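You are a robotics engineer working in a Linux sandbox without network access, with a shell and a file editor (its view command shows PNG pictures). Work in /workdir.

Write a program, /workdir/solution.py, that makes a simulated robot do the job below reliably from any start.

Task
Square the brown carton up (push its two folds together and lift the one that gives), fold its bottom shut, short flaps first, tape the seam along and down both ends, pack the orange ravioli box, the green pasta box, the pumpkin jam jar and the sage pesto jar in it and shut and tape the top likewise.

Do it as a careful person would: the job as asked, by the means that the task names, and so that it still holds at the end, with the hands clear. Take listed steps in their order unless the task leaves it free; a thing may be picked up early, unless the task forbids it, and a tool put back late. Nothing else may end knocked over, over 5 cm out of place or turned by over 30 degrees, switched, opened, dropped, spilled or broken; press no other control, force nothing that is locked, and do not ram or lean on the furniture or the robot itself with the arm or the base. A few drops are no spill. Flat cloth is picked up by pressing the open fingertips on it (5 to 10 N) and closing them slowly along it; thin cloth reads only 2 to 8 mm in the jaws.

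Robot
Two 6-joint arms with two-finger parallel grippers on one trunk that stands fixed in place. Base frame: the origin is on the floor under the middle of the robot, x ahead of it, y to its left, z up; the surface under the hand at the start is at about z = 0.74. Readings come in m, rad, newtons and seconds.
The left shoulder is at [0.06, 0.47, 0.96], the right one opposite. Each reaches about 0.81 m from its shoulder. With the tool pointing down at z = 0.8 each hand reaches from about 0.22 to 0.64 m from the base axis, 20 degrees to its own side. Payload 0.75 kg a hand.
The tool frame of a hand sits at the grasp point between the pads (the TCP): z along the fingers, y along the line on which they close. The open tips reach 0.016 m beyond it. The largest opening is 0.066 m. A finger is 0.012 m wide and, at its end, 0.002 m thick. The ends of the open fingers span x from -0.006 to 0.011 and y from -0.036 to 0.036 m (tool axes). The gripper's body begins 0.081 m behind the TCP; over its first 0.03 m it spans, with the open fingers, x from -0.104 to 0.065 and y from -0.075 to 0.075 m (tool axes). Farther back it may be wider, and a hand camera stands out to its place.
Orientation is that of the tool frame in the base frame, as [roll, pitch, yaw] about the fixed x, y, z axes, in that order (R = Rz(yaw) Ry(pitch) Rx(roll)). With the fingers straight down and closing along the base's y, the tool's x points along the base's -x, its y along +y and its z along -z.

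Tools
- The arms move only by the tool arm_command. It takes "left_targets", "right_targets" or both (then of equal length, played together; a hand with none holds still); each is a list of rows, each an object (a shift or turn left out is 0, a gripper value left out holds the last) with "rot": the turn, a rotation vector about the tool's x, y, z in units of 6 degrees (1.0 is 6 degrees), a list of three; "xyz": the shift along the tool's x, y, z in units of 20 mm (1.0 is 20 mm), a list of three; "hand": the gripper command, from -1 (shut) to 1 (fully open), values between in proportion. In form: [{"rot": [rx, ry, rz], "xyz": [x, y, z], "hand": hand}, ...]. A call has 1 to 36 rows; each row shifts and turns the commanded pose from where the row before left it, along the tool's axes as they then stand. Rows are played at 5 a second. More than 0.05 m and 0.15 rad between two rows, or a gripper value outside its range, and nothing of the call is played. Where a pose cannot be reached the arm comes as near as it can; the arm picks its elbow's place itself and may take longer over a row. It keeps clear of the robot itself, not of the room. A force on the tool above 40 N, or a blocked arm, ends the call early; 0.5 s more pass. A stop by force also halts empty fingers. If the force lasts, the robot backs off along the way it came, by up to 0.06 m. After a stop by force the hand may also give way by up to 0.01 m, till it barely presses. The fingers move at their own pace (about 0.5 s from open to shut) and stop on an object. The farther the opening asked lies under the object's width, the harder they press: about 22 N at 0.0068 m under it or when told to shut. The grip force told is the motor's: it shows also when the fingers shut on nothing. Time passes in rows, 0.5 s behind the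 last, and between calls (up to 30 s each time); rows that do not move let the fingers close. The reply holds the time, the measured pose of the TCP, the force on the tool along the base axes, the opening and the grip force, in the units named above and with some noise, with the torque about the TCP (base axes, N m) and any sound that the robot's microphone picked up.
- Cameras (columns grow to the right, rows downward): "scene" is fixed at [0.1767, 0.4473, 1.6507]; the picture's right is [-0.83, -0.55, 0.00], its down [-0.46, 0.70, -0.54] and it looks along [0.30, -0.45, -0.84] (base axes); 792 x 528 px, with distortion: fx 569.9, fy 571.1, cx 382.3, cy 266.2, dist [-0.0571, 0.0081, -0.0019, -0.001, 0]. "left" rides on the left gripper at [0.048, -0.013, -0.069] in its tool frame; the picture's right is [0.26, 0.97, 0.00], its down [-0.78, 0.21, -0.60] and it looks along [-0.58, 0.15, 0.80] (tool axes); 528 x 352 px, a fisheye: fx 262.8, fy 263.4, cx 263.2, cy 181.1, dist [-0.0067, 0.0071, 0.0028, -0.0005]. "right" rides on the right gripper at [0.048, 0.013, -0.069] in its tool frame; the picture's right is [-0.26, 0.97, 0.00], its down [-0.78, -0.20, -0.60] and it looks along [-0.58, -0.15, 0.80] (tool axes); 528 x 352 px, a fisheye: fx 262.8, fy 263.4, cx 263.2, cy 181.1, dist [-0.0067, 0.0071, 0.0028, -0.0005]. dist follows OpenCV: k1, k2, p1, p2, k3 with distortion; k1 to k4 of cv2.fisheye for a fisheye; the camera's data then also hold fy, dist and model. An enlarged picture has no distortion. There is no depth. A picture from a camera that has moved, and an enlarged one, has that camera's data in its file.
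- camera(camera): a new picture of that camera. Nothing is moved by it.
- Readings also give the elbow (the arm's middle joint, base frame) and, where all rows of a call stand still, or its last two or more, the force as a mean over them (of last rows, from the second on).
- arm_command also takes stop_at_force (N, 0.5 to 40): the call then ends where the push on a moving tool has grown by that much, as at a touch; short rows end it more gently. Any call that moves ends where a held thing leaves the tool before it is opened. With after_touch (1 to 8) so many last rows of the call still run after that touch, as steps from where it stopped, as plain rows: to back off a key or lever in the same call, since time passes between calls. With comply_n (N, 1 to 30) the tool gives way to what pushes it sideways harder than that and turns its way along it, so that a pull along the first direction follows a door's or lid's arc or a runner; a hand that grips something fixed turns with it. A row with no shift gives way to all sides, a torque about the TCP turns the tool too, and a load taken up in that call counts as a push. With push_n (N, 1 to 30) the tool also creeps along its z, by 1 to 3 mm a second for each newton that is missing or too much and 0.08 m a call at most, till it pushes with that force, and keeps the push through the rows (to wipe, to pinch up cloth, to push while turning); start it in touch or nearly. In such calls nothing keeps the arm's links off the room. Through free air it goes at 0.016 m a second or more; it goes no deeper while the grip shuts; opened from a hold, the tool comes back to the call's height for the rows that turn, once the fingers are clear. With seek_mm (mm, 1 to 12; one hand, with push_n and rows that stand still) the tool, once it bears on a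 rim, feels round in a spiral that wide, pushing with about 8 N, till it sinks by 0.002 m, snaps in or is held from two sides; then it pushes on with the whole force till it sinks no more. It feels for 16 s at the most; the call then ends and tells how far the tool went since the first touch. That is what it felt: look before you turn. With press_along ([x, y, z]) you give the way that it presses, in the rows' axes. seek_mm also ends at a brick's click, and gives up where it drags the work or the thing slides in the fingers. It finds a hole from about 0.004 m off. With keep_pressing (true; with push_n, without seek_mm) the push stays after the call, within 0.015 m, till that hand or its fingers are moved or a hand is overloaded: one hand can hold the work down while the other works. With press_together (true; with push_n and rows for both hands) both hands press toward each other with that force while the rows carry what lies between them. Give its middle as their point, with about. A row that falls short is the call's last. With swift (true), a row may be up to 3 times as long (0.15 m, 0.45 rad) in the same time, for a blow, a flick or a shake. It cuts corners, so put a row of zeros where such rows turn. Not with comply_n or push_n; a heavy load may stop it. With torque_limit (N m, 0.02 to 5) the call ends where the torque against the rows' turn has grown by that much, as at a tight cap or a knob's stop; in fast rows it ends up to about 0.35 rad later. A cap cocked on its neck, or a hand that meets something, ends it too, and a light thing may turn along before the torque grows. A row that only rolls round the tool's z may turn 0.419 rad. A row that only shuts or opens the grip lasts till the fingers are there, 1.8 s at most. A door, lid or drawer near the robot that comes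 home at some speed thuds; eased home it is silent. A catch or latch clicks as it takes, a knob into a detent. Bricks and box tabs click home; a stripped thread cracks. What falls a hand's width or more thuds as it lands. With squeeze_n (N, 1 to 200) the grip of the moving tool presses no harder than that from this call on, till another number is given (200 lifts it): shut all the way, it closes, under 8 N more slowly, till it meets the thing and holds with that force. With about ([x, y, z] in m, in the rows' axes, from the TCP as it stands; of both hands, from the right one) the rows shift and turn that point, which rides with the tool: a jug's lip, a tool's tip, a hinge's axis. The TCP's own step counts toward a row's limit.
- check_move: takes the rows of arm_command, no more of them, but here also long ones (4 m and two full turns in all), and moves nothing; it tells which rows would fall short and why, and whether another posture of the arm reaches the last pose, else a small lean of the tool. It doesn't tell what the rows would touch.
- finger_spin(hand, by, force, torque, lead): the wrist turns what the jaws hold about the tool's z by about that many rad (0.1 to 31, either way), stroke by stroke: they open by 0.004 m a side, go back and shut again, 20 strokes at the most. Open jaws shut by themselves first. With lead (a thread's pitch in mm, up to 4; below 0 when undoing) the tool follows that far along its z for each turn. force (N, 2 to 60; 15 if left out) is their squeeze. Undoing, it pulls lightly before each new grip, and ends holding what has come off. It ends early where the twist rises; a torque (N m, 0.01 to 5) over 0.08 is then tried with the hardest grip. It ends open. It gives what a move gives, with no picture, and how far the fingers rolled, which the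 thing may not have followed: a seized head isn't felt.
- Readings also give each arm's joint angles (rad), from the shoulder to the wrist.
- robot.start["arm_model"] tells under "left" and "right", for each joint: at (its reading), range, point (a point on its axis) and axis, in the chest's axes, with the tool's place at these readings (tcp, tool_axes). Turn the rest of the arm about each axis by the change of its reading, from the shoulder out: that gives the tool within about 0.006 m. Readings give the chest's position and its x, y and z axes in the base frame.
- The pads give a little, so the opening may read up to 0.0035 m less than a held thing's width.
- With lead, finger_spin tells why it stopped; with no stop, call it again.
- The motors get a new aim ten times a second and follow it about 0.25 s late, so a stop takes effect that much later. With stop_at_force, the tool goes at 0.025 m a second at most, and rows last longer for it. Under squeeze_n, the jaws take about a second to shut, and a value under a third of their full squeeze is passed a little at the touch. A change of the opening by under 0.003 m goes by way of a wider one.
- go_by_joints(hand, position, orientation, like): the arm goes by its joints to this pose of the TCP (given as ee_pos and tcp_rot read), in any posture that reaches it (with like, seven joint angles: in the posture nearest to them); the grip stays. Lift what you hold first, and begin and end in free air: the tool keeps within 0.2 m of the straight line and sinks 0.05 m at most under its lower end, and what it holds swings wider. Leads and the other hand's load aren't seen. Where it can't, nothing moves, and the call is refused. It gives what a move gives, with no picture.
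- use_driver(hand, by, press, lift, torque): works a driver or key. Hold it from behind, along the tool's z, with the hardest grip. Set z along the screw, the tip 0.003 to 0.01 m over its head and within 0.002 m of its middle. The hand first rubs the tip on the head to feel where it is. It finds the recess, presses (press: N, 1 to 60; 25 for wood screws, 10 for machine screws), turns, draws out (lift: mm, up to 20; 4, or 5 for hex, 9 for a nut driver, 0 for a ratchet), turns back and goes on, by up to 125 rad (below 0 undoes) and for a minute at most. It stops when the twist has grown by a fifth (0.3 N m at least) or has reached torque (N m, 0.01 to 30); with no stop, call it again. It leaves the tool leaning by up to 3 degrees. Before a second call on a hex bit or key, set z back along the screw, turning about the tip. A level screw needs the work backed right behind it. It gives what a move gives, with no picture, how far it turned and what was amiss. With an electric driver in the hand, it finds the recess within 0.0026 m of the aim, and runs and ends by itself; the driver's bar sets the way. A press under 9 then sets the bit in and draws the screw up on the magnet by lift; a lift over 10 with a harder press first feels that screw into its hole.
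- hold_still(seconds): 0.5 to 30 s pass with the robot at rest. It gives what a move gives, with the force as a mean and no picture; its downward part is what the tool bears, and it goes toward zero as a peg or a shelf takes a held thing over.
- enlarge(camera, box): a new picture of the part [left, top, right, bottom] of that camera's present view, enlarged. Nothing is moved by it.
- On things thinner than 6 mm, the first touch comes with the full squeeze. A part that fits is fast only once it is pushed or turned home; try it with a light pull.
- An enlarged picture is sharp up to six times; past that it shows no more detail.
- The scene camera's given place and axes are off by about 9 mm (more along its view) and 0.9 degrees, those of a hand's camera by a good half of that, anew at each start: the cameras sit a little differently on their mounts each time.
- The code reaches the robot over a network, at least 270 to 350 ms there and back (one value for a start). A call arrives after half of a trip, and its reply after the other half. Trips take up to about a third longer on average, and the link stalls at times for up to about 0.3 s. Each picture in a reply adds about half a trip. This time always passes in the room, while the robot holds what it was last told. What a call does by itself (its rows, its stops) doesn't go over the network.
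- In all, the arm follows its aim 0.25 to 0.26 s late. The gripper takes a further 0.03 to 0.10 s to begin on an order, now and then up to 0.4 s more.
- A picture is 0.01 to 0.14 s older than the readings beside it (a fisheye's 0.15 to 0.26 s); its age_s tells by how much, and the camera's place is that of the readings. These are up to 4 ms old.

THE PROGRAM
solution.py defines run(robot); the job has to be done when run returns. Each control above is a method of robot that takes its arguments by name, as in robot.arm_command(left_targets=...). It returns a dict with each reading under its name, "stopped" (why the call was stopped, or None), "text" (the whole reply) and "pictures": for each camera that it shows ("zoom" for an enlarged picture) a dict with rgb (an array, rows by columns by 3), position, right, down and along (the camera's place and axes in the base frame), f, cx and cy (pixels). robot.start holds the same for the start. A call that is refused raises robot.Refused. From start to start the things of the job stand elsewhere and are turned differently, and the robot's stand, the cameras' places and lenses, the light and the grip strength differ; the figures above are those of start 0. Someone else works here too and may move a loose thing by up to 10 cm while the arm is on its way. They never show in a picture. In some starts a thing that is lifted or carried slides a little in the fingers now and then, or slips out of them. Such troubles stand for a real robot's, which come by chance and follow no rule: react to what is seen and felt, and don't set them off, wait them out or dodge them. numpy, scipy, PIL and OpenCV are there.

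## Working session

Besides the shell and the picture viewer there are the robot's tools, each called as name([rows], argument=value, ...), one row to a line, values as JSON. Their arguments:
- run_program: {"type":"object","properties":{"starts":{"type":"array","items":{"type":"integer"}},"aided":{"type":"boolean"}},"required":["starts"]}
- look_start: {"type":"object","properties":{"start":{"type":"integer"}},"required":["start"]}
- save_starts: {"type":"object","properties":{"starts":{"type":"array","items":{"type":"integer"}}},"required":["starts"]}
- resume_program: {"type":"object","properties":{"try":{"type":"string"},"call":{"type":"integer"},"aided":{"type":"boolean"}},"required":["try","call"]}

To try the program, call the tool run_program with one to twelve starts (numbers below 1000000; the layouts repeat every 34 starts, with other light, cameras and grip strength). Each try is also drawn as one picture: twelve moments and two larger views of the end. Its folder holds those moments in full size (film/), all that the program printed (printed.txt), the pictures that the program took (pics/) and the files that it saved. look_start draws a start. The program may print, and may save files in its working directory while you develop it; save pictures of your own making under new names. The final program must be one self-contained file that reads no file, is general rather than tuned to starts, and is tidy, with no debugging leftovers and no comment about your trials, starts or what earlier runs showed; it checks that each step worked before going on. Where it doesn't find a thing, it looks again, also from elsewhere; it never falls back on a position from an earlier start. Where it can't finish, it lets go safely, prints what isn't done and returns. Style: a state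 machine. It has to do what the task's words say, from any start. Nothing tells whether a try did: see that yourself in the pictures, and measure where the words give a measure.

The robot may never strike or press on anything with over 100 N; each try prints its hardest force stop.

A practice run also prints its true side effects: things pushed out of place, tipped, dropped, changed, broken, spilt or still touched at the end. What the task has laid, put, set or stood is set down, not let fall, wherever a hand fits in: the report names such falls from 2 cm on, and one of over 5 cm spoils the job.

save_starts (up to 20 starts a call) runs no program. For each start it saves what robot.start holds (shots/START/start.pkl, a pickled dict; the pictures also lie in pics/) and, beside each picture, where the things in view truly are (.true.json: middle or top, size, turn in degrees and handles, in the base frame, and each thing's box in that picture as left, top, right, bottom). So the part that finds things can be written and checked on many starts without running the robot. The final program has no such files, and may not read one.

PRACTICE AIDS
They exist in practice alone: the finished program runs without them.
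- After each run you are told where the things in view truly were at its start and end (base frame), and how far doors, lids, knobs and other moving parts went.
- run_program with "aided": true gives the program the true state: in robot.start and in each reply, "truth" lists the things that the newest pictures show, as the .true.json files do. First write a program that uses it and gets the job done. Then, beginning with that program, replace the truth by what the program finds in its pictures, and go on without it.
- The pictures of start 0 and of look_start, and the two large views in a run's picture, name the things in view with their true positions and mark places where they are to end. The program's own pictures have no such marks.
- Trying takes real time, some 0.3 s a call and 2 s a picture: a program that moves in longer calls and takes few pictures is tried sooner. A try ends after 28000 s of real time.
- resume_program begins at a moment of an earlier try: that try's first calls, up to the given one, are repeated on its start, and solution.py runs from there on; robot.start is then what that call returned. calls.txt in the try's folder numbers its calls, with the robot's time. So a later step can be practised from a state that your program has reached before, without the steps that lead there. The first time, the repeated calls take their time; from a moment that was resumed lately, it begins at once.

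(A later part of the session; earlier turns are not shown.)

```bash
cd /workdir && sed -n 330,640p src/d_job.py; cat dev/aid.py dev/truth_eyes.py
```

```text
            rig.go((None, aim.moved(normal * stand_off)), pace=0.01)
        return count

    def tape_start(self):
        rig, box = self.rig, self.box
        self.lead = NONE
        self.right.work_at(HELD_ROLLER)
        rig.enter(*[(None, self.at_seam(*station)) for station in (
            (-WALL - 0.04, 0.08, 0), (-WALL, -0.05, -55), (0, 0, 18), (WALL, 0, 68))])
        rig.travel((None, self.at_seam(-WALL - 0.02, 0.05, -55)))
        self.sight(-WALL - 0.02, 0.035, -55)
        rig.travel((None, self.at_seam(-WALL - 0.03, 0.02, -55)))
        rig.sounds = ""
        if not self.dabs([(-WALL, up, -55) for up in (-0.05, -0.031, -0.012)], -box.v, 0.028):
            raise Trouble("no tape sticks to the first end wall")
        rig.travel((None, self.at_seam(-WALL - 0.014, -0.008, -10)), (None, self.at_seam(-WALL - 0.012, 0.035, 0)))
        self.sight(-0.1, 0.036, 18)
        self.dabs([(along, ROLLER, 18) for along in (-0.098, -0.072)], Z, 0.018)
        self.sight(-0.046, 0.03, 18)
        if not self.dabs([(along, ROLLER, 18) for along in (-0.046, -0.02)], Z, 0.014):
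            raise Trouble("no tape sticks to the flaps")
        self.sight(-0.02, 0.03, 18)
        return "hold_beside"

    def hold_beside(self):
        rig, box = self.rig, self.box
        rig.go((self.left.aim.moved(0.05 * Z), None), pace=0.012, learn=1.0)
        rig.reach(beside_seam(box, 0.05), beside_seam(box, 0.015))
        rig.bear(beside_seam(box, 0.004), 18)
        return "tape_end"

    def tape_end(self):
        rig = self.rig
        self.dabs([(along, ROLLER, 18) for along in (0.008, 0.036, 0.064, 0.088, 0.104)], Z, 0.014)
        rig.travel((None, self.at_seam(WALL + 0.02, 0.035, 30)), (None, self.at_seam(WALL + 0.028, 0.01, 68)))
        self.dabs([(WALL, up, 68) for up in (-0.018, -0.036, -0.052)], self.box.v, 0.028)
        return "cut"

    def cut(self):
        self.rig.travel(*[(None, self.at_seam(*station)) for station in (
            (WALL + 0.03, -0.04, 60), (WALL + 0.035, 0.03, 35), (WALL + 0.035, 0.11, 20))])
        self.note("cut")
        return "return_gun"

    def return_gun(self):
        """The gun hangs nose down in the jaws, and swings level as the nose comes to bear on the table."""
        rig, right, grip = self.rig, self.right, on_gun(self.right, self.gun)
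        rig.go((self.left.aim.moved(0.05 * Z), None), pace=0.012, learn=1.0)
        rig.rise(CLEAR, [self.left])
        rig.enter((resting(self.left), None))
        rig.rise(CLEAR - 0.03, [right])
        right.work_at(TIP)
        rig.swing((None, right.solve(grip.moved(0.33 * Z), ROLLED_OVER)))
        self.note("over")
        rig.reach((None, grip.moved(0.17 * Z + 0.05 * self.gun.u).opened(None)))
        rig.go((None, grip.moved(0.1 * Z + 0.025 * self.gun.u).opened(None)), pace=0.01)
        self.note("nose")
        rig.go((None, grip.moved(0.04 * Z + 0.004 * self.gun.u).opened(None)), (None, grip.opened(None)), pace=0.01)
        self.note("laid")
        rig.grip(right, 0.05)
        rig.go((None, grip.moved(0.08 * Z)), learn=1.0)
        self.eyes.gun(self.gun)
        self.find_carton()
        return "turn_over" if self.box.stance == ON_FLAPS else None

    def slide(self, goal):
        """Take the carton between both hands, and bring it to a goal."""
        rig, box = self.rig, self.box
        wide = on_ends(box, 0.03)
        rig.enter(raised(wide), wide, *samples(lambda s: on_ends(box.toward(goal, s))))
        rig.reach(wide, on_ends(box, 0.018), pace=0.025)
        rig.go(on_ends(box), on_ends(box, -0.003, 10), pace=SLOW)
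        gap = (self.left.point - self.right.point) @ box.v / 2 - HALF - 0.004
        self.note("clamped", gap)

        def carried(s):
            return lifted(on_ends(box.toward(goal, ramp(s, 0.1, 0.9)), gap, 10), 0.01 * min(ramp(s, 0, 0.1), ramp(s, 1, 0.9)))
        if not rig.insist(carried, 3, 0.01, learn=0.6):
            raise Trouble("sliding stopped")
        self.note("slid")
        rig.go(on_ends(goal, gap), on_ends(goal, gap + 0.025), pace=SLOW, learn=1.0)
        self.box = goal

    def turn_over(self):
        """Take the carton between two fingertips, and roll both hands half a turn."""
        rig = self.rig
        goal = choose_packing_place(self.gun, self.board, self.edge)
        self.slide(self.box.at(goal))
        box = self.find_carton()
        first, last = Place(box.point(up=-PIVOT), box.yaw), Place(goal.point(up=PIVOT - 0.002), goal.yaw)

        def rolled(s, gap, force=SQUEEZE):
            place, high = first.toward(last, ramp(s, 0.15, 0.85)), min(ramp(s, 0, 0.15), 1 - ramp(s, 0.85, 1))
            return on_pivots(Place(at_height(place.middle, mix(place.middle[2], 0.91, high)), place.yaw),
                             180 * ramp(s, 0.1, 0.87), gap, force)
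        wide = rolled(0, 0.03, 0)
        self.park()
        rig.enter(raised(rolled(0, 0.07, 0), 0.9), wide, *samples(lambda s: rolled(s, 0), 24))
        rig.reach(wide, rolled(0, 0.018, 0), pace=0.025)
        rig.go(rolled(0, 0, 0), rolled(0, -0.003), pace=SLOW)
        gap = (self.left.point - self.right.point) @ box.v / 2 - HALF - 0.001
        self.note("clamped", gap, self.left.force, self.right.force)
        for part in range(4):
            if not rig.follow(lambda s: rolled((part + s) / 4, gap), 0.012, learn=0.6):
                raise Trouble("turning stopped")
            self.note("rolled", norm(self.left.point - self.right.point))
        rig.go(rolled(1, gap, 0), rolled(1, gap + 0.025, 0), pace=SLOW, learn=1.0)
        self.box = Carton(goal, UPRIGHT)
        return "spread_flap"

    def spread_flap(self):
        """The hand is wider than the carton, so the far flap is bent out of its way; the left holds the near one."""
        rig = self.rig
        box = self.find_carton()
        if box.flaps[1] < -42:
            return "next_good"
        self.retry("spreading", 3)
        first = -box.flaps[1] - 5
        start = in_long_flaps(box, -box.flaps[0], -CARD / 2)[0].opened(OPEN), in_long_flaps(box, first, 0.018)[1]
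        rig.enter(raised(start), start, (start[0], in_long_flaps(box, 100, 0)[1]))
        rig.reach(lifted(start, 0.04), start, pace=0.025)
        rig.grip(self.left, 0.0, 4)
        rig.insist(lambda s: (None, in_long_flaps(box, mix(first, 105, ramp(s, 0.1, 1)), mix(0.018, 0.002, ramp(s, 0, 0.2)))[1]),
                   4, 0.009)
        self.note("spread")
        rig.wait(6)
        rig.follow(lambda s: (None, in_long_flaps(box, mix(105, 50, s), 0.002 + 0.02 * s * s)[1]), 0.012, learn=1.0)
        rig.grip(self.left, 0.04)
        box.flaps[1] = -58
        return "spread_flap"

    # Packing

    def next_good(self):
        waiting = [name for name in BERTHS if name not in self.packed]
        if not waiting:
            return "line_up"
        self.find_carton()
        self.goods = self.eyes.goods(waiting, self.board)
        self.good = self.goods[waiting[0]]
        self.retry(waiting[0], 7)
        return "pack" if packing_grasp(self.right, self.good, self.box)[0] < 0.03 else "bring_near"

    def pick(self, arm, choose):
        """Grip the good that is due, looking at it on the way down; the grasp, or None if it was missed."""
        rig, grasp = self.rig, choose(self.good)
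        rig.enter(rig.only(arm, raised([grasp.moved(-0.1 * grasp.axes[:, 2])], 0.99)[0]), rig.only(arm, grasp))
        for back in (0.1, 0.045):
            rig.reach(rig.only(arm, grasp.moved(-back * grasp.axes[:, 2])), pace=0.025)
            self.good = self.eyes.good(self.good, arm)
            grasp = choose(self.good)
        rig.reach(rig.only(arm, grasp.moved(-0.03 * grasp.axes[:, 2])), within=0.002)
        rig.go(rig.only(arm, grasp), pace=SLOW)
        rig.grip(arm, 0.0, 5)
        self.note("gripped", arm.opening)
        if abs(arm.opening - self.good.size[1]) > 0.007:
            rig.grip(arm, OPEN)
            return None
        return grasp.opened(None)

    def bring_near(self):
        """The left hand sets the good down where the right one gets at it."""
        rig, left = self.rig, self.left
        grasp = self.pick(left, lambda good: fetching_grasp(left, good, self.box)[1])
        if grasp:
            others = [good for name, good in self.goods.items() if name != self.good.name]
            goal, release = choose_relay(rig, self.good, grasp, others, self.box, self.board, self.edge)
            self.note("relay", goal.middle, goal.yaw)
            if rig.go((grasp.moved(0.075 * Z), None), (release.moved(0.08 * Z), None), learn=1.0):
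                rig.reach((release.moved(0.02 * Z), None))
                rig.go((release.moved(-0.002 * Z), None), pace=0.004)
            rig.grip(left, OPEN)
            rig.go((left.aim.moved(-0.05 * left.aim.axes[:, 2]), None), learn=1.0)
        return "next_good"

    def pack(self):
        rig, right = self.rig, self.right
        grasp = self.pick(right, lambda good: packing_grasp(right, good, self.box)[1])
        if not grasp:
            return "next_good"
        berth = in_carton(self.box, self.good, *BERTHS[self.good.name])
        entry = berth.moved(-self.box.v * self.box.local(berth.point - 0.09 * berth.axes[:, 2])[1])
        above = raised([entry], 0.99)[0]
        if rig.go((None, raised([grasp], 0.99)[0]), learn=1.0) and rig.swing((None, right.solve(above, right.planned))):
            rig.reach((None, above.moved(-0.03 * Z)))
            self.eyes.snap("right")
            rig.go((None, entry.moved(0.015 * Z)), (None, berth.moved(0.008 * Z)), (None, berth), pace=0.01)
            self.note("in")
            self.packed.append(self.good.name)
        rig.grip(right, OPEN)
        rig.go((None, berth.moved(-0.04 * berth.axes[:, 2])), (None, entry.moved(0.07 * Z)), pace=0.01, learn=1.0)
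        self.note("out")
        return "next_good"


def outline(place, half_u, half_v):
    return np.array([place.point(a * half_u, b * half_v) for a, b in ((1, 1), (-1, 1), (-1, -1), (1, -1))])


def gap_between(one, other):
    """Width of the widest strip along a side that parts two rectangles; below zero where they overlap."""
    normals = [unit(level(corners[0] - corners[k])) for corners in (one, other) for k in (1, 3)]
    return max(max((one @ n).min() - (other @ n).max(), (other @ n).min() - (one @ n).max()) for n in normals)


def choose_spot(board, edge):
    """Where to shut and tape the carton: off the board, on the table, and with both its ends in the gun's reach."""
    def cost(spot):
        gap = gap_between(outline(spot, WIDTH / 2 + CARD, HALF), outline(board, 0.1, 0.15))
        x, y = spot.middle[:2]
        return norm([x - 0.355, y + 0.15 + 0.4 * (x - 0.35)]) + 10 * max(0, 0.02 - gap) + 5 * max(0, edge + 0.085 - x)
    return min((Place([x, y, TABLE], 45 - 75 * (x - 0.35) + 100 * (y + 0.15))
                for x in np.arange(0.335, 0.42, 0.01) for y in np.arange(-0.22, -0.12, 0.005)), key=cost)


def choose_flat_place(rig, flat, board, edge):
    """The nearest place for the flat carton at which both hands get at its folds, and it can rise past the robot."""
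    def cost(place):
        corners = outline(place, 0.126, 0.185)
        gap = gap_between(corners, outline(board, 0.1, 0.15))
        room = gap_between(outline(Place(place.point(0, 0.185), place.yaw), 0.02, 0.02), outline(board, 0.1, 0.15))
        left = rig.left.stretch(Aim(at_height(place.point(0, 0.2), TABLE), leaning(place.v, 19)))
        right = rig.right.stretch(Aim(at_height(place.point(0, -0.2), TABLE), leaning(-place.v, 15)))
        return (norm(place.middle - flat.middle) + 0.002 * abs(place.yaw - flat.yaw) + 5 * max(0, left - 0.545)
                + 2 * max(0, 0.3 - right) + 0.015 * max(0, place.yaw - 18) + 6 * max(0, 0.02 - gap, 0.015 - room)
                + 3 * max(0, edge + 0.07 - place.middle[0]) + 6 * max(0, 0.19 - corners[:, 0].min()))
    others = [Place(flat.middle + [x, y, 0], flat.yaw + yaw) for x in np.arange(-0.09, 0.061, 0.015)
              for y in np.arange(-0.03, 0.121, 0.015) for yaw in range(-24, 31, 6)]
    best = min(others, key=cost)
    return flat.at(best) if cost(best) < cost(flat) - 0.04 else flat


def choose_packing_place(gun, board, edge):
    """Where to fill the carton: square to both hands, and far enough right to leave room beside it."""
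    def cost(place):
        carton = outline(place, WIDTH / 2 + CARD, HALF)
        return (norm(level(place.middle - [0.385, -0.215, 0])) + 5 * max(0, edge + 0.075 - place.middle[0])
                + 10 * max(0, 0.035 - gap_between(carton, outline(gun, 0.154, 0.063)))
                + 10 * max(0, 0.03 - gap_between(carton, outline(board, 0.1, 0.15))))
    return min((Place([x, y, UPRIGHT], 8) for x in np.arange(0.365, 0.43, 0.01) for y in np.arange(-0.235, -0.12, 0.01)),
               key=cost)


def crowding(aim, box):
    """How far a hand comes into the room that the open carton needs."""
    points = box.local(hand_corners(aim))
    across = WIDTH / 2 + 0.02 + FLAP * (points[:, 2] > 0) * (points[:, 0] > 0)
    inside = np.minimum(across - np.abs(points[:, 0]), HALF + 0.02 - np.abs(points[:, 1]))
    return max(0, inside.max())


def grip_sides(arm, good):
    """The level directions to which the hand's camera may point when it grips a good."""
    if good.round:
        return [turn(Z, yaw) @ unit(level(arm.shoulder - good.middle)) for yaw in (0, 30, -30)]
    return [good.u, -good.u]


def packing_grasp(arm, good, box):
    """What speaks against the right hand's taking a good as it stands, and the best grasp."""
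    def cost(aim):
        roll = abs(arm.postures(aim)[0][5])
        return 10 * max(0, arm.stretch(aim) - 0.59) + 2 * crowding(aim, box) + 0.003 * roll + max(0, roll - 2.6)
    best = min((on_good(good, side, 0) for side in grip_sides(arm, good)), key=cost)
    return cost(best), best


def fetching_grasp(arm, good, box):
    """What speaks against a hand's fetching a good, and its grasp: as upright as its reach and the carton allow."""
    def cost(option):
        side, lean, sideways = option
        aim = on_good(good, *option)
        return (max(0, arm.stretch(aim) - 0.575) + 2 * crowding(aim, box) + 0.00005 * lean + 0.0003 * abs(sideways)
                + 0.00004 * sideways ** 2 - 0.002 * side @ unit(arm.shoulder - good.middle))
    best = min(((side, lean, sideways) for side in grip_sides(arm, good) for lean in range(0, 41, 5)
                for sideways in range(-28, 29, 4)), key=cost)
    return cost(best), on_good(good, *best)


def choose_relay(rig, good, grasp, others, box, board, edge):
    """A free place for a good that both hands reach, and the left hand's aim for setting it down there."""
    def option(x, y, spin):
        on_board = np.all(np.abs(board.local([x, y, 0])[:2]) < [0.1, 0.15])
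        goal = Good(good.name, [x, y, TABLE + BOARD * on_board + good.size[2] / 2], good.yaw + spin)
        return goal, Aim(goal.middle + turn(Z, spin) @ (grasp.point - good.middle), turn(Z, spin) @ grasp.axes)

    def cost(candidate):
        goal, release = candidate
        corners = outline(goal, *good.size[:2] / 2)
        clear_of_rim = max(gap_between(corners, outline(board, 0.1, 0.15)),
                           ([0.1, 0.15] - np.abs(board.local(corners)[:, :2])).min())
        nearest = min([gap_between(corners, outline(other, *other.size[:2] / 2)) for other in others] + [1])
        return (3 * max(0, rig.right.stretch(on_good(goal, -Y, 0)) - 0.565) + packing_grasp(rig.right, goal, box)[0]
                + 4 * max(0, rig.left.stretch(release) - 0.575) + 4 * crowding(release, box)
                + 0.8 * max(0, 0.012 - clear_of_rim) + 6 * max(0, 0.035 - nearest)
                + 6 * max(0, edge + 0.04 - goal.middle[0]) + 0.05 * abs(goal.middle[0] - 0.36)
                + 0.02 * max(0, abs(rig.left.postures(release)[0][5]) - 1.2))
    return min((option(x, y, spin) for x in np.arange(0.28, 0.43, 0.02) for y in np.arange(-0.03, 0.11, 0.02)
                for spin in range(-90, 91, 30)), key=cost)


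# ---- development only
import pickle, base64
np.set_printoptions(precision=3, suppress=True, linewidth=200)
import builtins
def print(*a):
    with open('out.txt','a') as f: builtins.print(*a,file=f)
SHOWGOODS=[0]; LOG=[]; SNAP=[]; TRUTH={}; SEEN={}; COUNT=[0]
def mm(p): return (np.array(p)*1000).round().astype(int)
def pack(o):
    if isinstance(o,(Place,Aim)) or type(o).__name__ in globals().get('PLAIN',()): return {'__c':type(o).__name__,**{k:pack(v) for k,v in vars(o).items()}}
    if isinstance(o,dict): return {k:pack(v) for k,v in o.items()}
    if isinstance(o,(list,tuple)): return type(o)(pack(v) for v in o)
    return o
def unpack(o):
    if isinstance(o,dict) and '__c' in o:
        x=object.__new__(globals()[o['__c']]); vars(x).update({k:unpack(v) for k,v in o.items() if k!='__c'}); return x
    if isinstance(o,dict): return {k:unpack(v) for k,v in o.items()}
    if isinstance(o,(list,tuple)): return type(o)(unpack(v) for v in o)
    return o
def memory(job):
    own=lambda o:pack({k:v for k,v in vars(o).items() if not isinstance(v,(Rig,Arm,Eyes)) and k!='robot'})
    return pickle.dumps({'job':own(job),'eyes':own(job.eyes),'left':own(job.left),'right':own(job.right),'n':COUNT[0],'seen':SEEN})
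_call=Rig.call
def call(self,control,**k):
    r=_call(self,control,**k); COUNT[0]+=1
    if 'truth' in r and r.get('pictures'): TRUTH.clear(); TRUTH.update({t['name']:t for t in r['truth']}); SEEN.update(TRUTH)
    LOG.append((COUNT[0],control,{a:b for a,b in k.items() if not a.endswith('targets')},{a:b for a,b in r.items() if a!='pictures'},{a.name:(a.aim.point,a.point,a.sag) for a in self.arms}))
    odd=[l[:140] for l in r['text'].split('\n') if l and not l.startswith(('left_','right_','chest','clock','stopped: None','stopped: no','stops so far','pic','left joints','right joints'))]
    if control in('arm_command','go_by_joints') and (odd or r['stopped']): print('  !',COUNT[0],[o for o in odd if not o.startswith('stopped')],(r['stopped'] or '')[:90])
    if 'clock' in r: self.clock=r['clock']
    return r
Rig.call=call
def true_box():
    T=TRUTH; g=lambda k:T.get('brown carton'+k); W=[np.array(g(k)['centre']) if g(k) else None for k in('',' back wall',' left wall',' right wall')]
    if all(w is None for w in W): return None
    if g('') and g('')['tilt']<30 or g('') and g('')['tilt']>150: v=turn(Z,g('')['yaw'])@-X
    elif W[2] is not None and W[3] is not None: v=unit(level(W[2]-W[3]))
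    elif g(''): v=turn(Z,g('')['yaw'])@-X
    else:
        k=[k for k in(' back wall',' left wall',' right wall') if g(k)][0]; v=unit(level(np.array(g(k)['centre'])-g(k)['pivot'])+1e-9)
        if k!=' back wall': v=np.cross(Z,v)
    if v@[-0.4,0.9,0]<0: v=-v
    if W[2] is not None and W[3] is not None: c=(W[2]+W[3])/2
    elif W[0] is not None and W[1] is not None: c=(W[0]+W[1])/2
    elif W[0] is not None and g('')['tilt']<10:
        a=corner(); c=W[0]-v*0.075*cos(a)+Z*(0.075*sin(a)+0.0018)
    elif W[1] is not None and corner()<10: c=W[1]+v*0.075-Z*0.005
    elif W[2] is not None and corner()<10: c=W[2]-v*0.11-Z*0.002
    else: return None
    return Place(c,heading(v)-90)
def status():
    s=''.join(f" {''.join(w[0] for w in n.split()[2:])}={x['now']:.0f}" for n,x in sorted(TRUTH.items()) if 'now' in x and (abs(x['now'])>1.5) and not ('bottom' in n and abs(x['now']-90)<1.5 or 'wall' in n and abs(x['now']-89.5)<1) and 'back wall' not in n and 'right wall' not in n)
    b=true_box()
    if b: s+=''.join(f" {n[:2]}{mm(b.local(x['centre']))}t{x.get('tilt',0):.0f}" for n,x in TRUTH.items() if n in BERTHS and SHOWGOODS[0] and norm(b.local(x['centre'])[:2])<0.13)
    k=TRUTH.get('brown carton',{})
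    return s+(f" | {mm(b.middle)} {b.yaw:.0f}" if b else ' | ?')+f" t{k.get('tilt')}"
def note(self,tag,*v):
    SHOWGOODS[0]=tag=='out'
    if tag not in globals().get('QUIET',()) and self.state in globals().get('WATCH',(self.state,)):
        self.rig.call('camera',camera='scene')
        print(f"[{COUNT[0]}] {tag}",*[mm(x) if np.abs(x).max()<2 else np.round(x) for x in v],*([gunline(self),status().split('|')[1]] if gunline(self) else [status(),'e',*[mm(a.point-a.aim.point) for a in self.rig.arms]]))
def gunline(self):
    if self.right.work is TIP or np.allclose(self.right.work,TIP) or 'red tape gun' not in TRUTH: return ''
    h=true_hold(self.right); b=true_box() or self.box; r=self.right.tcp+self.right.axes@h.roller
    g=TRUTH['red tape gun']; d=unit(np.array(g['centre'])-g['handles'][0]); rake=np.degrees(np.arctan2(-d@b.v,-d[2]))-10.6
    return f"roller {mm(b.local(r)-Z*0.054)} rake {rake:.0f} tw {wrap(heading(d)-heading(-b.v)):.0f},{g['tilt']} slip {mm(h.roller-self.right.work)} F{np.round(self.right.force@b.axes).astype(int)}"
class Hold:
    def __init__(s,axes,roller): s.axes,s.roller=axes,np.array(roller)
GUN_ROLLER=np.array([0.1415,-0.0505,0])
def true_hold(arm):
    g=TRUTH['red tape gun']; p,R=arm.tcp,arm.axes; c=R.T@(np.array(g['centre'])-p); hd=R.T@(np.array(g['handles'][0])-p); d=unit(c-hd)
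    G=turn(Z,180)@rotation(Y*np.arctan2(d[2],d[0]))@np.diag([-1.,1,-1]); G=G@rotation(Z*(np.arcsin(d@G[:,1])-np.arctan2(0.0167,0.0893)))
    return Hold(G,(c+hd)/2+G@(GUN_ROLLER-[-0.0446,-0.0083,0]))
Job.note=note
def run(robot):
    job=Job(robot); SEEN.update({t['name']:t for t in robot.start.get('truth',[])}); job.rig.clock=robot.start['clock']
    if 'RESUME' in globals():
        m=pickle.loads(base64.b64decode(RESUME)); COUNT[0]=m['n']; SEEN.update(m['seen'])
        for k,o in(('job',job),('eyes',job.eyes),('left',job.left),('right',job.right)): vars(o).update(unpack(m[k]))
    if 'JUMP' in globals(): job.state=JUMP
    try:
        while job.state and not (job.state==globals().get('STOP') and SNAP):
            SNAP.append((COUNT[0],job.state,memory(job))); was=job.state; job.step(); SHOWGOODS[0]=0
            print(f'== {was} done [{COUNT[0]}] {job.rig.clock:.0f}s',status())
        SNAP.append((COUNT[0],job.state,memory(job)))
    except Trouble as t: print('TROUBLE',t)
    finally: pickle.dump({'log':LOG,'snap':SNAP},open('log.pkl','wb'))


class Eyes:
    def __init__(self, rig): self.rig=rig
    def snap(self,c='scene'): self.rig.call('camera',camera=c)
    def look(self,*targets,distance=0.42,scene=True):
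        rig=self.rig; rig.rise(CLEAR,[a for a,t in zip(rig.arms,targets) if t is not None])
        rig.enter([None if t is None else viewing(a,np.array(t),distance) for a,t in zip(rig.arms,targets)])
        T={}
        for c in [a.name for a,t in zip(rig.arms,targets) if t is not None]+['scene']*scene: self.snap(c); T.update(TRUTH)
        TRUTH.update(T)
    def glance(self):
        self.snap('left'); self.snap('right')
    def board_and_gun(self):
        self.look([0.43,0.2,0.76],[0.42,-0.52,0.77],distance=0.45,scene=False)
        t=SEEN['gift board']; g=SEEN['red tape gun']; return Place(at_height(t['centre'],TABLE),t['yaw']),Place(g['centre'],g['yaw'])
    def table_edge(self,flat): return min(0.31,flat.middle[0]-0.15)
    def carton(self,guess,arms=None):
        flat=guess.corner<40; t=at_height(guess.middle,TABLE) if flat else guess.middle+0.02*Z
        self.look(*[t if a in (arms or self.rig.arms) else None for a in self.rig.arms],distance=0.52 if flat else 0.42); b=true_box()
        if b is None: raise Trouble('carton unseen')
        if abs(b.middle[2]-(guess.stance if guess.stance!=LYING else TABLE+0.004+0.075*sin(corner())))>0.015: raise Trouble('carton height')
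        c=Carton(b,guess.stance,corner(),guess.flaps)
        for n,x in TRUTH.items():
            if 'flap' in n and guess.stance!=LYING and x['pivot'][2]>guess.stance:
                l=c.local(np.array(x['pivot'])); c.flaps[(0 if l[0]<0 else 1) if 'front' in n or 'back' in n else (2 if l[1]>0 else 3)]=x['now']
        print('   carton',mm(b.middle),round(b.yaw),'off',mm(c.middle-guess.middle)[:2],round(b.yaw-guess.yaw),round(c.corner),c.flaps.round().astype(int))
        return c
    def goods(self,names,board):
        self.look(board.point(0,-0.04,0.03),None,distance=0.42,scene=False); self.rig.enter((resting(self.rig.left),None))
        return {n:Good(n,SEEN[n]['centre'],SEEN[n]['yaw']) for n in names}
    def good(self,g,arm):
        self.snap(arm.name); n=Good(g.name,SEEN[g.name]['centre'],SEEN[g.name]['yaw'])
        if norm(n.middle-g.middle)>0.005: print('MOVED',mm(n.middle-g.middle))
        return n
    def gun(self,guess):
        self.look(None,guess.middle,distance=0.36,scene=False); t=SEEN['red tape gun']; print('   gun',mm(t['centre']-guess.middle),round(t['yaw']-guess.yaw),t['tilt']); return Place(t['centre'],t['yaw'])
    def roller(self,box,expected):
        self.snap('left'); self.snap('scene'); a=self.rig.right
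        if 'red tape gun' not in TRUTH: print('gun unseen'); return expected
        b=true_box() or box
        return box.point(*b.local(a.tcp+a.axes@true_hold(a).roller))


def corner():
    for T in(TRUTH,SEEN):
        for k in('left','right'):
            if f'brown carton {k} wall' in T: return T[f'brown carton {k} wall']['now']
    return 85
```

```bash
cd /workdir && ./o 056_start14 . 22 170; ./o 056_start5 . 22 170; ./o 056_start3 . 30 170;  ./o 056_start9 . 30 170; grep -n "def true_up" -B22 -A62 tmp/src_055/d_job.py; grep -n "def on_near_corner" -A8 tmp/src_055/c_moves.py
```

```text
--- runs/056_start14
 carton [393 -101 746] 18 off [-7 99] 18 2 [0 0 0 0]
[24] planted 4 377 lw=2 | [390 -91 746] 17 t0
[27] span 20.0 [1 0 0] [-2 2 0] [-6 14 15] [10 -14 -1] lw=2 | [388 -92 746] 17 t0
[29] given 22 96 [-5 9 6] [1 -4 -6] lw=39 | [382 -78 795] 15 t1
[31] given 29 lw=46 | [380 -74 798] 15 t0
[36] deep 167 lw=133 | [390 -70 909] 17 t61
 ! 41 [] row 8 (left hand):  51 N 
TROUBLE carton height
--- runs/056_start5
 carton [316 -190 746] -17 off [-84 10] -17 2 [0 0 0 0]
[9] goal [30 0 0] 24.0 | [316 -190 746] -17 t0
 carton [344 -189 746] 5 off [-1 2] -2 2 [0 0 0 0]
[33] planted 2 375 lw=2 | [344 -177 746] 3 t0
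[36] span 26.0 [0 1 0] [-8 9 -1] [-2 15 4] [-2 -18 -2] lw=2 | [342 -173 747] 2 t0
[38] given 18 100 [0 4 -0] [-1 -5 -7] lw=40 | [340 -161 796] 3 t1
[40] given 23 lw=45 | [338 -158 799] 2 t1
 ! 44 [] row 5 (right hand):  40 N (the reading
 carton [378 -137 814] -18 off [33 52] -23 72 [0 0 0 0]
== square_up done [50] 78s lw=72 | [378 -137 814] -18 t180
[55] astride 30 lw=72 | [378 -137 814] -18 t180
[60] swung 2 ftf=-2 lw=69 | [354 -123 955] 14 t87
[63] down ftf=-2 lw=69 | [357 -120 884] 13 t90
== stand_up done [64] 105s ftf=-2 lw=69 | [357 -120 884] 13 t90
 carton [357 -111 866] 15 off [-8 54] 0 70 [1 -1 0 1]
[75] clamped -13 lw=57 | [352 -112 866] -27 t90
[79] slid lw=59 | [348 -139 866] -22 t90
== line_up done [80] 131s lw=59 | [348 -139 866] -22 t90
 carton [348 -139 866] -22 off [-7 10] -67 59 [1 -1 1 1]
 ! 87 [] row 7 (right hand):  50 N (the reading
 ! 88 [] row 9 (right hand):  40 N (the reading
TROUBLE something is in a hand's way
--- runs/056_start3
 carton [380 -127 746] -16 off [-21 73] -16 2 [0 0 0 0]
 carton [377 -126 746] -4 off [-3 1] 0 2 [0 0 0 0]
[37] planted 3 381 lw=2 | [378 -119 746] -3 t0
[40] span 17.0 [2 2 1] [2 1 1] [-3 18 -0] [-3 -17 3] lw=2 | [379 -117 747] -3 t0
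[42] given 14 98 [-2 7 -2] [-0 -6 -6] lw=31 | [376 -112 794] -2 t3
[44] given 21 lw=39 | [376 -109 798] -2 t1
 ! 46 [] row 11 (right hand):  40 N (the readin
 carton [386 -114 768] -2 off [10 12] 2 19 [0 0 0 0]
== square_up done [52] 73s lw=19 | [386 -114 768] -2 t0
[63] deep 174 lw=135 | [390 -84 906] 3 t56
 ! 69 [] row 3 (left hand):  48 N 
 carton [380 -10 820] -2 off [-7 41] 0 77 [0 0 0 0]
== square_up done [77] 211s lw=77 | [380 -10 820] -2 t2
[85] astride 24 lw=77 | [380 -10 820] -2 t2
[90] swung 2 bbf=-3 lw=75 | [365 -165 913] 15 t91
[93] down bbf=4 btf=3 lw=75 | [370 -169 875] 15 t92
== stand_up done [94] 242s bbf=4 btf=3 lw=75 | [370 -169 875] 15 t92
 carton [363 -174 866] 15 off [-2 -9] 0 75 [1 1 0 0]
[105] clamped -10 lw=61 | [359 -176 866] 30 t90
[109] slid lw=67 | [355 -152 866] 71 t90
== line_up done [110] 267s lw=67 | [355 -152 866] 71 t90
 carton [355 -152 866] 71 off [-1 -2] 26 68 [1 1 0 0]
[121] clamped -16 lw=56 | [360 -143 866] 85 t90
[125] slid lw=56 | [357 -151 866] -267 t90
== line_up done [126] 291s lw=56 | [357 -151 866] -267 t90
 carton [357 -149 866] -269 off [2 1] -314 65 [0 1 0 0]
[139] clamped -19 lw=52 | [364 -134 866] -254 t90
 ! 141 [] row 1 (left hand): the arm was blocked (hand on something outside); the command
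TROUBLE sliding stopped
--- runs/056_start9
 carton [416 -148 746] -13 off [15 53] -13 2 [0 0 0 0]
[23] planted 4 383 lw=2 | [416 -140 746] -15 t0
[26] span 18.0 [2 6 -1] [5 2 1] [2 13 6] [-6 -20 5] lw=2 | [419 -136 747] -14 t1
[28] given 19 101 [4 2 -2] [-1 -4 -7] lw=38 | [413 -131 796] -14 t2
[30] given 25 lw=44 | [414 -127 798] -14 t1
 ! 32 [] row 11 (right hand):  40 N (the readin
 ! 33 ['heard: thud'] 
 carton [423 -119 772] -16 off [8 29] -3 22 [0 0 0 0]
== square_up done [38] 52s lw=22 | [423 -119 772] -16 t0
[49] deep 175 lw=135 | [441 -92 906] -16 t54
 carton [440 -57 819] -17 off [1 6] -1 92 [0 0 0 0]
== square_up done [63] 191s lw=92 | [440 -57 819] -17 t0
[69] astride 30 lw=92 | [440 -57 819] -17 t0
[74] swung 2 bbf=-3 lw=84 | [359 -168 913] 13 t91
[77] down bbf=3 btf=3 lw=84 | [368 -171 876] 12 t92
== stand_up done [78] 218s bbf=3 btf=3 lw=84 | [368 -171 876] 12 t92
 carton [367 -177 866] 15 off [2 -12] 0 83 [0 1 0 0]
[88] clamped -13 lw=60 | [358 -181 866] 37 t90
[92] slid lw=64 | [348 -158 866] 73 t90
== line_up done [93] 243s lw=64 | [348 -158 866] 73 t90
 carton [347 -158 866] 73 off [-8 -8] 28 65 [0 1 0 0]
[104] clamped -18 lw=51 | [344 -160 866] 86 t90
[108] slid lw=57 | [347 -164 866] -266 t90
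== line_up done [109] 266s lw=57 | [347 -164 866] -266 t90
 carton [347 -163 866] -269 off [-9 -13] -314 66 [0 1 0 0]
[122] clamped -20 lw=50 | [346 -168 866] -255 t90
 ! 124 ['right hand out of reach, approached as far as the arm can: row 1 (row 1: the arm would meet the other arm; short by 0.007 m and 0.035 rad)'] 
TROUBLE sliding stopped
161-        def swung(s, slant):
162-            tilt = mix(15, 95, s)
163-            height = max(top + 0.018, 0.231 * sin(min(tilt - 6, 58)) + top * cos(min(tilt - 6, 58)) + 0.006 * s)
164-            place = Place(at_height(mix(grasp.middle, end.middle, s), TABLE + height), mix(box.yaw, end.yaw, ramp(s, 0.5, 1)))
165-            return by_flap(place, tilt, slant)
166-        slant = max(range(0, 31, 6), key=lambda slant: self.right.room([swung(s, slant)[1] for s in np.linspace(0, 1, 9)]))
167-        before = by_flap(Place(grasp.point(-0.045, 0, 0.012), box.yaw), 15, slant, OPEN)
168-        rig.enter(lifted(before, 0.1), before, *samples(lambda s: swung(s, slant)))
169-        rig.reach(before, pace=0.025)
170-        rig.reach(by_flap(Place(grasp.point(up=0.004), box.yaw), 15, slant, OPEN))
171-        self.note("astride", slant)
172-        rig.go(by_flap(Place(grasp.point(0.003, 0, 0.018), box.yaw), 15, slant, 0.0), pace=0.003)
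173-        self.pinch()
174-        rig.follow(lambda s: swung(0.5 * s, slant), learn=0.7)
175-        self.note("half", self.right.opening)
176-        rig.follow(lambda s: swung(0.5 + 0.5 * s, slant), learn=0.7)
177-        self.note("swung", self.right.opening)
178-        rig.go(lifted(by_flap(end, 93, slant), 0.012), pace=0.01, learn=0.7)
179-        self.set_down(by_flap(end, 90, slant))
180-        self.box = Carton(goal, ON_FLAPS, box.corner)
181-        return "true_up"
182-
183:    def true_up(self):
184-        """Hold the far flap and push the near wall along, a little past square, for the corners spring back."""
185-        rig = self.rig
186-        box = self.find_carton()
187-        if box.corner > 87:
188-            return "line_up"
189-        self.retry("square", 3)
190-        far = Place(box.point(WIDTH / 2 * sin(box.corner), -WIDTH / 2 * cos(box.corner)), box.yaw)
191-        grasp = by_flap(Place(far.point(0, -0.04, PINCH), far.yaw), 90, 0, OPEN)[1]
192-        beside = on_near_corner(far, box.corner, 0.03)[0]
193-        rig.enter((beside.moved(0.14 * Z + 0.02 * far.v), grasp.moved(0.07 * Z)), (beside, grasp))
194-        rig.reach((beside, grasp.moved(0.04 * Z)), (beside, grasp), pace=0.025)
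195-        self.pinch()
196-        rig.insist(lambda s: on_near_corner(far, mix(box.corner - 10, 101, s)), 2, SLOW)
197-        self.note("pushed")
198-        rig.go(on_near_corner(far, 80, 0.02), pace=SLOW)
199-        self.note("left off")
200-        rig.grip(self.right, 0.04)
201-        self.box = Carton(Place(far.point(-WIDTH / 2), far.yaw), ON_FLAPS, 94)
202-        return "true_up"
203-
204-    def pinch(self):
205-        self.rig.grip(self.right, 0.0, 3)
206-        self.note("pinched", self.right.opening)
207-
208-    def set_down(self, pair):
209-        self.rig.go(lifted(pair, -0.003), pace=SLOW)
210-        self.note("down")
211-        self.rig.grip(self.right, 0.04)
212-        self.rig.rise(CLEAR)
213-
214-    def shift(self, goal):
215-        """Move the standing carton to a goal by its near flap, unless it stands there."""
216-        rig = self.rig
217-        box = self.find_carton()
218-        if box.near(goal, 0.015, 6):
219-            return
220-        grasp, end = (by_flap(Place(place.point(-WIDTH / 2, 0, PINCH), place.yaw), 90, 0) for place in (box, goal))
221-        rig.enter((None, grasp[1].moved(0.07 * Z).opened(OPEN)), end)
222-        rig.reach(lifted(grasp, 0.04), grasp)
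223-        self.pinch()
224-        rig.go(lifted(grasp, 0.018), lifted(end, 0.018), pace=0.01, learn=1.0)
225-        self.set_down(end)
226-        self.box = box.at(goal)
227-        self.find_carton()
228-
229-    def line_up(self):
230-        self.shift(self.work_place())
231-        return "fold_short_flaps"
232-
233-    # Shutting one end
234-
235-    def fold_short_flaps(self):
236-        rig, box = self.rig, self.box
237-        deepest = 140
238-        wide = on_short_flaps(box, 0, 0.028)
239-        rig.enter(raised(wide), wide, *samples(lambda s: on_short_flaps(box, deepest * s, 0), 36))
240-        rig.reach(wide, pace=0.025)
241-        rig.insist(lambda s: on_short_flaps(box, 70 * ramp(s, 0.2, 1), mix(0.028, 0.004, ramp(s, 0, 0.3))), 2, 0.008)
242-        self.note("squared")
243-        if not rig.insist(lambda s: on_short_flaps(box, mix(70, deepest, s), 0.004), 3, 0.009):
244-            self.note("jam")
245-            raise Trouble("short flaps jam")
90:def on_near_corner(far, corner, gap=0.0):
91-    """The shut left fingertips on the left wall, near the corner that is opposite the middle of the far wall."""
92-    point = far.point(-0.13 * sin(corner), 0.13 * cos(corner) + HALF + gap, 0.025)
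93-    return Aim(point, leaning(far.v, 42), opening=0.0), None
94-
95-
96-def on_far_flap(box, angle, off):
97-    """The nearer fingertip of the open left hand on the far flap."""
98-    hinge = box.point(WIDTH / 2 + 0.034, 0.06 + 0.015 * ramp(angle, 60, 90), HEIGHT / 2)
```

```bash
cd /workdir && sed -n 60,152p tmp/src_055/d_job.py; grep -n "def on_folds" -A12 tmp/src_055/c_moves.py; grep -h "given\|deep\|! .* N\|square_up done" runs/055_*/out.txt | cut -c1-110 | awk 'NR<70'
```

```text
        self.note("goal", goal.middle - flat.middle, goal.yaw - flat.yaw)
        if not flat.near(goal, 0.005, 1):
            above = on_flat(flat, 0.02)
            rig.enter(raised(above, 0.92), above, on_flat(goal, 0))
            rig.reach(above, pace=0.025)
            rig.bear(on_flat(flat, 0), 9)
            ups = [arm.point[2] - aim.point[2] for arm, aim in zip(rig.arms, on_flat(flat, 0))]
            rig.insist(lambda s: [aim.moved(Z * up, -6 * Z) for aim, up in zip(on_flat(flat.toward(goal, s), 0), ups)],
                       2, 0.01, learn=0)
            rig.go(on_flat(goal, 0.03), learn=1.0)
            self.box = flat.at(goal)
            self.find_carton()
        return "square_up"

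    def square_up(self):
        """The left hand is the stop; the right one pushes its fold toward it, and both bend the corners far over."""
        rig, box = self.rig, self.box
        self.retry("squaring up", 4)
        fold = at_height(box.point(0, (LENGTH + WIDTH * cos(box.corner)) / 2), TABLE)
        left, right = on_folds(fold, box.v, box.corner, 0, 0)
        beside = Aim(fold + 0.013 * box.v + 0.014 * Z, left.axes, opening=0.04), right.moved(-0.014 * box.v)
        beside = raised(beside, TABLE + 0.014)
        rig.enter(raised(beside, 0.92), beside)
        rig.reach(lifted(beside, 0.025), pace=0.025)
        self.eyes.glance()
        rig.reach(beside)
        if box.corner < 12:
            fold, angle = self.crack(beside)
        else:
            rig.bear((beside[0].moved(-0.012 * Z), None), 8.5)
            fold, angle = self.left.point, box.corner
        if angle is None or not self.crease(fold, angle):
            rig.go([arm.aim.moved(0.03 * arm.side * box.v + 0.01 * Z) for arm in rig.arms], pace=SLOW)
        self.find_carton()
        return "stand_up" if self.box.corner > 60 else "square_up" if self.box.corner > 12 else "draw_near"

    def crack(self, beside):
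        """Push the flat carton's folds together and lift the right one; the left fold, and the angle it gave by."""
        rig, v = self.rig, self.box.v
        if not rig.bear(lifted(beside, -0.012), 8.5):
            return None, None
        left, right = (Aim(arm.point, aim.axes) for arm, aim in zip(rig.arms, beside))
        floor = right.point[2]
        rig.go((left.moved(NONE, -5 * Z), right.moved(0.006 * Z)), pace=SLOW)
        rig.reach((None, right.moved(0.0038 * Z)), within=0.002)
        right = right.moved(v * ((left.point - right.point) @ v - 0.378) + 0.0038 * Z)
        for _ in range(3):
            rig.go((None, right.moved(-0.008 * v)), pace=SLOW, learn=0.7)
            rig.go((None, right.moved(NONE, 5 * v)), pace=SLOW, learn=0.7)
            self.note("planted", self.right.point[2] - floor, (self.left.point - self.right.point) @ v)
            if abs(self.right.point[2] - floor - 0.004) < 0.002:
                break
        rig.go((left.moved(NONE, -9 * v - 6 * Z), right.moved(NONE, 14 * v)), pace=SLOW)
        push = np.clip(14 + 0.9 * (21 + self.right.force @ v), 10, 26)
        rig.go((None, right.moved(NONE, push * v)), pace=SLOW)
        self.note("span", push, self.left.point - left.point, self.right.point - right.point, self.left.force, self.right.force)
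        span = (self.left.point - self.right.point) @ v
        right = right.moved(v * ((self.right.point - right.point) @ v))

        def lifting(height, more, leans=(0, 0)):
            point = right.point + Z * height + v * (span - np.sqrt(span ** 2 - height ** 2))
            return (Aim(left.point, turn(self.box.u, leans[0]) @ left.axes, -(9 + 0.6 * more) * v - 6 * Z),
                    Aim(point, turn(self.box.u, leans[1]) @ right.axes, (push + more) * unit(left.point - point)))
        for more in (0, 5, 9):
            rocking = [lifting(0.025, more, leans) for leans in ((0, 0), (5, -7), (5, 7), (-3, -7), (-3, 7)) if more]
            if not rig.go(*rocking, *[lifting(height, more) for height in (0.03, 0.06, 0.095)], pace=0.004):
                break
            given = span - norm(self.left.point - self.right.point)
            self.note("given", given, self.right.point[2] - floor, self.left.force, self.right.force)
            if given > 0.009 and self.left.point[2] < left.point[2] + 0.006:
                return at_height(self.left.point, left.point[2] + 0.001), 40
        rig.go(*[(left, lifting(*step)[1]) for step in ((0.05, -8), (0.005, -10), (0.005, -push - 10))], pace=SLOW)
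        return None, None

    def crease(self, fold, angle):
        """Bend the corners far past square and keep them there, so that they spring back to about square."""
        rig, v = self.rig, self.box.v

        def opening(s):
            now = mix(angle, 138, s)
            return on_folds(fold, v, now, 53 * ramp(now, 50, 138), 3)
        if not (rig.go(opening(0), pace=SLOW) and rig.follow(lambda s: opening(0.55 * s), 0.012)
                and rig.insist(lambda s: opening(0.55 + 0.45 * s), 2, 0.012, learn=0.5)):
            return False
        self.note("deep", norm(self.left.point - self.right.point))
        rig.wait(100)
        rig.insist(lambda s: on_folds(fold, v, mix(138, 101, s), mix(53, 12, s), 2 * (1 - s)), 2, 0.01, learn=0.7)
        rig.go((self.left.aim.moved(0.018 * v - 0.004 * Z), None), pace=0.004)
        rig.go((self.left.aim.moved(0.02 * v + 0.03 * Z), self.right.aim.moved(-0.03 * v)), pace=SLOW)
        rig.go((self.left.aim.moved(0.02 * v + 0.04 * Z), self.right.aim.moved(-0.02 * v + 0.04 * Z)), learn=1.0)
        self.box = Carton(Place(fold - v * (HALF + 0.02), self.box.yaw), LYING, 78)
        return True

41:def on_folds(fold, v, angle, tilt, force):
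42-    """Both hands on the folds of a carton opened to an angle, its left fold lifted by a tilt."""
43-    slope = angle - tilt
44-    crease = fold - v * LENGTH
45-    left = crease + v * LENGTH * cos(tilt) + Z * (LENGTH * sin(tilt) + 0.011 * ramp(angle, 40, 90))
46-    right = at_height(crease - v * (WIDTH * cos(slope) + 0.011),
47-                      TABLE + CARD + WIDTH * sin(slope) - mix(0.006, 0.03, ramp(angle, 10, 80)))
48-    push = unit(left - right) * force
49-    return (Aim(left, leaning(v, np.clip(slope - 33, 22, 52)), -0.6 * push, 0.04),
50-            Aim(right, leaning(-v, max(15, tilt - 30)), push, 0.04))
51-
52-
53-def on_ends(box, gap=0.0, force=0.0):
[42] given 24 99 [ 1.  5. -0.] [ 2. -6. -3.]  lw=43 | [ 482 -170  795] 7 t0 e [ 0 -3  1] [-8 20  0]
[47] deep 167  lw=135 | [ 485 -172  911] 10 t62 e [-2 -5  5] [ 7 -3 15]
  ! 53 [] stopped in row 3 (left hand): the force on the tool passed its limit at 60 N (the readings
== square_up done [61] 187s  lw=76 | [474 -92 816] 6 t0
  ! 761 ['heard: snap'] stopped in row 3 (right hand): the force on the tool passed its limit at 40 N (the rea
  ! 762 [] stopped in row 4 (right hand): the force on the tool passed its limit at 40 N (the reading
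[40] given 20 98 [ 1.  6. -1.] [-1. -6. -4.]  lw=41 | [ 412 -203  794] 9 t1 e [ 1 -3  1] [-9 16 -1]
[45] deep 164  lw=135 | [ 416 -200  910] 12 t60 e [-4 -2 -2] [ 9 -1 22]
  ! 51 [] stopped in row 3 (left hand): the force on the tool passed its limit at 58 N (the readings
== square_up done [59] 188s  lw=74 | [ 401 -116  815] 9 t0
[32] given 22 104 [-2.  7. -2.] [ 1. -5. -6.]  lw=40 | [387 -77 800] 16 t2 e [ 3 -3  1] [-11  19   5]
[37] deep 164  lw=134 | [390 -73 910] 15 t62 e [ 0 -3  1] [ 5  1 13]
  ! 43 [] stopped in row 2 (left hand): the force on the tool passed its limit at 51 N (the readings
== square_up done [51] 175s  lw=73 | [362  14 815] 14 t0
[49] given 13 99 [-3.  9. -0.] [ 0. -6. -7.]  lw=30 | [ 346 -260  793] 2 t3 e [-2 -4  1] [-6  9  0]
  ! 53 [] stopped in row 5 (right hand): the force on the tool passed its limit at 40 N (the reading
[38] given 14 98 [-4.  9.  2.] [ 1. -4. -6.]  lw=33 | [ 366 -261  794] 18 t3 e [ 1 -4  0] [-7  8 -1]
[43] deep 169  lw=135 | [ 368 -250  911] 20 t63 e [-1 -2  0] [ 7 -3 15]
  ! 49 [] stopped in row 4 (left hand): the force on the tool passed its limit at 50 N (the readings
== square_up done [57] 186s  lw=72 | [ 337 -158  815] 17 t0
  ! 135 [] stopped in row 2 (right hand): the force on the tool passed its limit at 57 N (the reading
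[43] given 22 99 [-7. 13.  1.] [ 2. -7. -2.]  lw=42 | [ 471 -178  794] 19 t0 e [ 2 -2  1] [-11  19   1]
[48] deep 170  lw=133 | [ 475 -182  908] 21 t60 e [-3 -2  1] [ 8 -4 20]
  ! 54 [] stopped in row 3 (left hand): the force on the tool passed its limit at 60 N (the readings
== square_up done [62] 192s  lw=72 | [ 444 -100  819] 18 t2
  ! 245 ['heard: snap'] stopped in row 4 (right hand): the force on the tool passed its limit at 40 N (the rea
  ! 647 [] stopped in row 19 (right hand): the force on the tool passed its limit at 40 N (the readin
  ! 678 [] stopped in row 2 (left hand): the force on the tool passed its limit at 40 N (the readings
  ! 680 [] stopped in row 3 (left hand): the force on the tool passed its limit at 46 N (the readings
[29] given -1 98 [-1. 13.  6.] [ -1. -13.  -4.]  lw=2 | [ 406 -167  793] -5 t15 e [6 1 2] [0 2 0]
[33] given 34 99 [-8. 10.  6.] [-1. -1. -7.]  lw=2 | [ 408 -165  746] -3 t0 e [ -3 -18   8] [-3 17  0]
[37] given 40 99 [-8.  9.  5.] [ 0. -1. -7.]  lw=2 | [ 408 -167  746] -3 t0 e [ -3 -22   8] [-3 20  0]
== square_up done [44] 93s  lw=2 | [ 412 -155  747] -4 tNone
[74] given 17 99 [-4.  8.  2.] [ 1. -4. -5.]  lw=40 | [ 394 -154  796] 2 t1 e [-3 -4  0] [-5 15  0]
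[79] deep 166  lw=134 | [ 396 -150  911] 3 t64 e [-3 -4  2] [ 3 -1  5]
  ! 85 [] stopped in row 3 (left hand): the force on the tool passed its limit at 47 N (the readings
== square_up done [93] 267s  lw=72 | [390 -64 818] 3 t3
[40] given 18 98 [ 2.  4. -1.] [-0. -5. -7.]  lw=35 | [ 379 -106  792] -2 t2 e [-3 -2  0] [ 0 12 -1]
  ! 42 [] stopped in row 10 (right hand): the force on the tool passed its limit at 40 N (the readin
== square_up done [48] 69s  lw=17 | [382 -99 766] -2 t0
[62] deep 174  lw=135 | [386 -70 907] 3 t56 e [ 3  5 -2] [12 -5 18]
== square_up done [76] 213s  lw=92 | [370 -28 819] 0 t0
  ! 173 [] stopped in row 3 (right hand): the force on the tool passed its limit at 40 N (the reading
[43] given 16 102 [ 0.  4. -2.] [-1. -4. -6.]  lw=36 | [ 340 -161  797] 1 t3 e [-1 -2  1] [-4 13  3]
[48] deep 168  lw=135 | [ 340 -161  910] 2 t61 e [-3 -2  1] [11 -2 16]
  ! 54 [] stopped in row 2 (left hand): the force on the tool passed its limit at 40 N (the readings
== square_up done [62] 192s  lw=75 | [332 -79 816] 0 t0
[29] given 20 100 [-1.  6. -1.] [-2. -4. -6.]  lw=40 | [ 418 -131  795] -14 t1 e [-6 -3  1] [4 9 1]
  ! 31 [] stopped in row 12 (right hand): the force on the tool passed its limit at 40 N (the readin
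== square_up done [37] 52s  lw=22 | [ 423 -121  772] -16 t0
[49] deep 175  lw=135 | [438 -95 908] -15 t57 e [ 5  9 -5] [10 -4 16]
== square_up done [63] 192s  lw=92 | [440 -48 819] -17 t0
  ! 160 [] stopped in row 3 (right hand): the force on the tool passed its limit at 49 N (the reading
```

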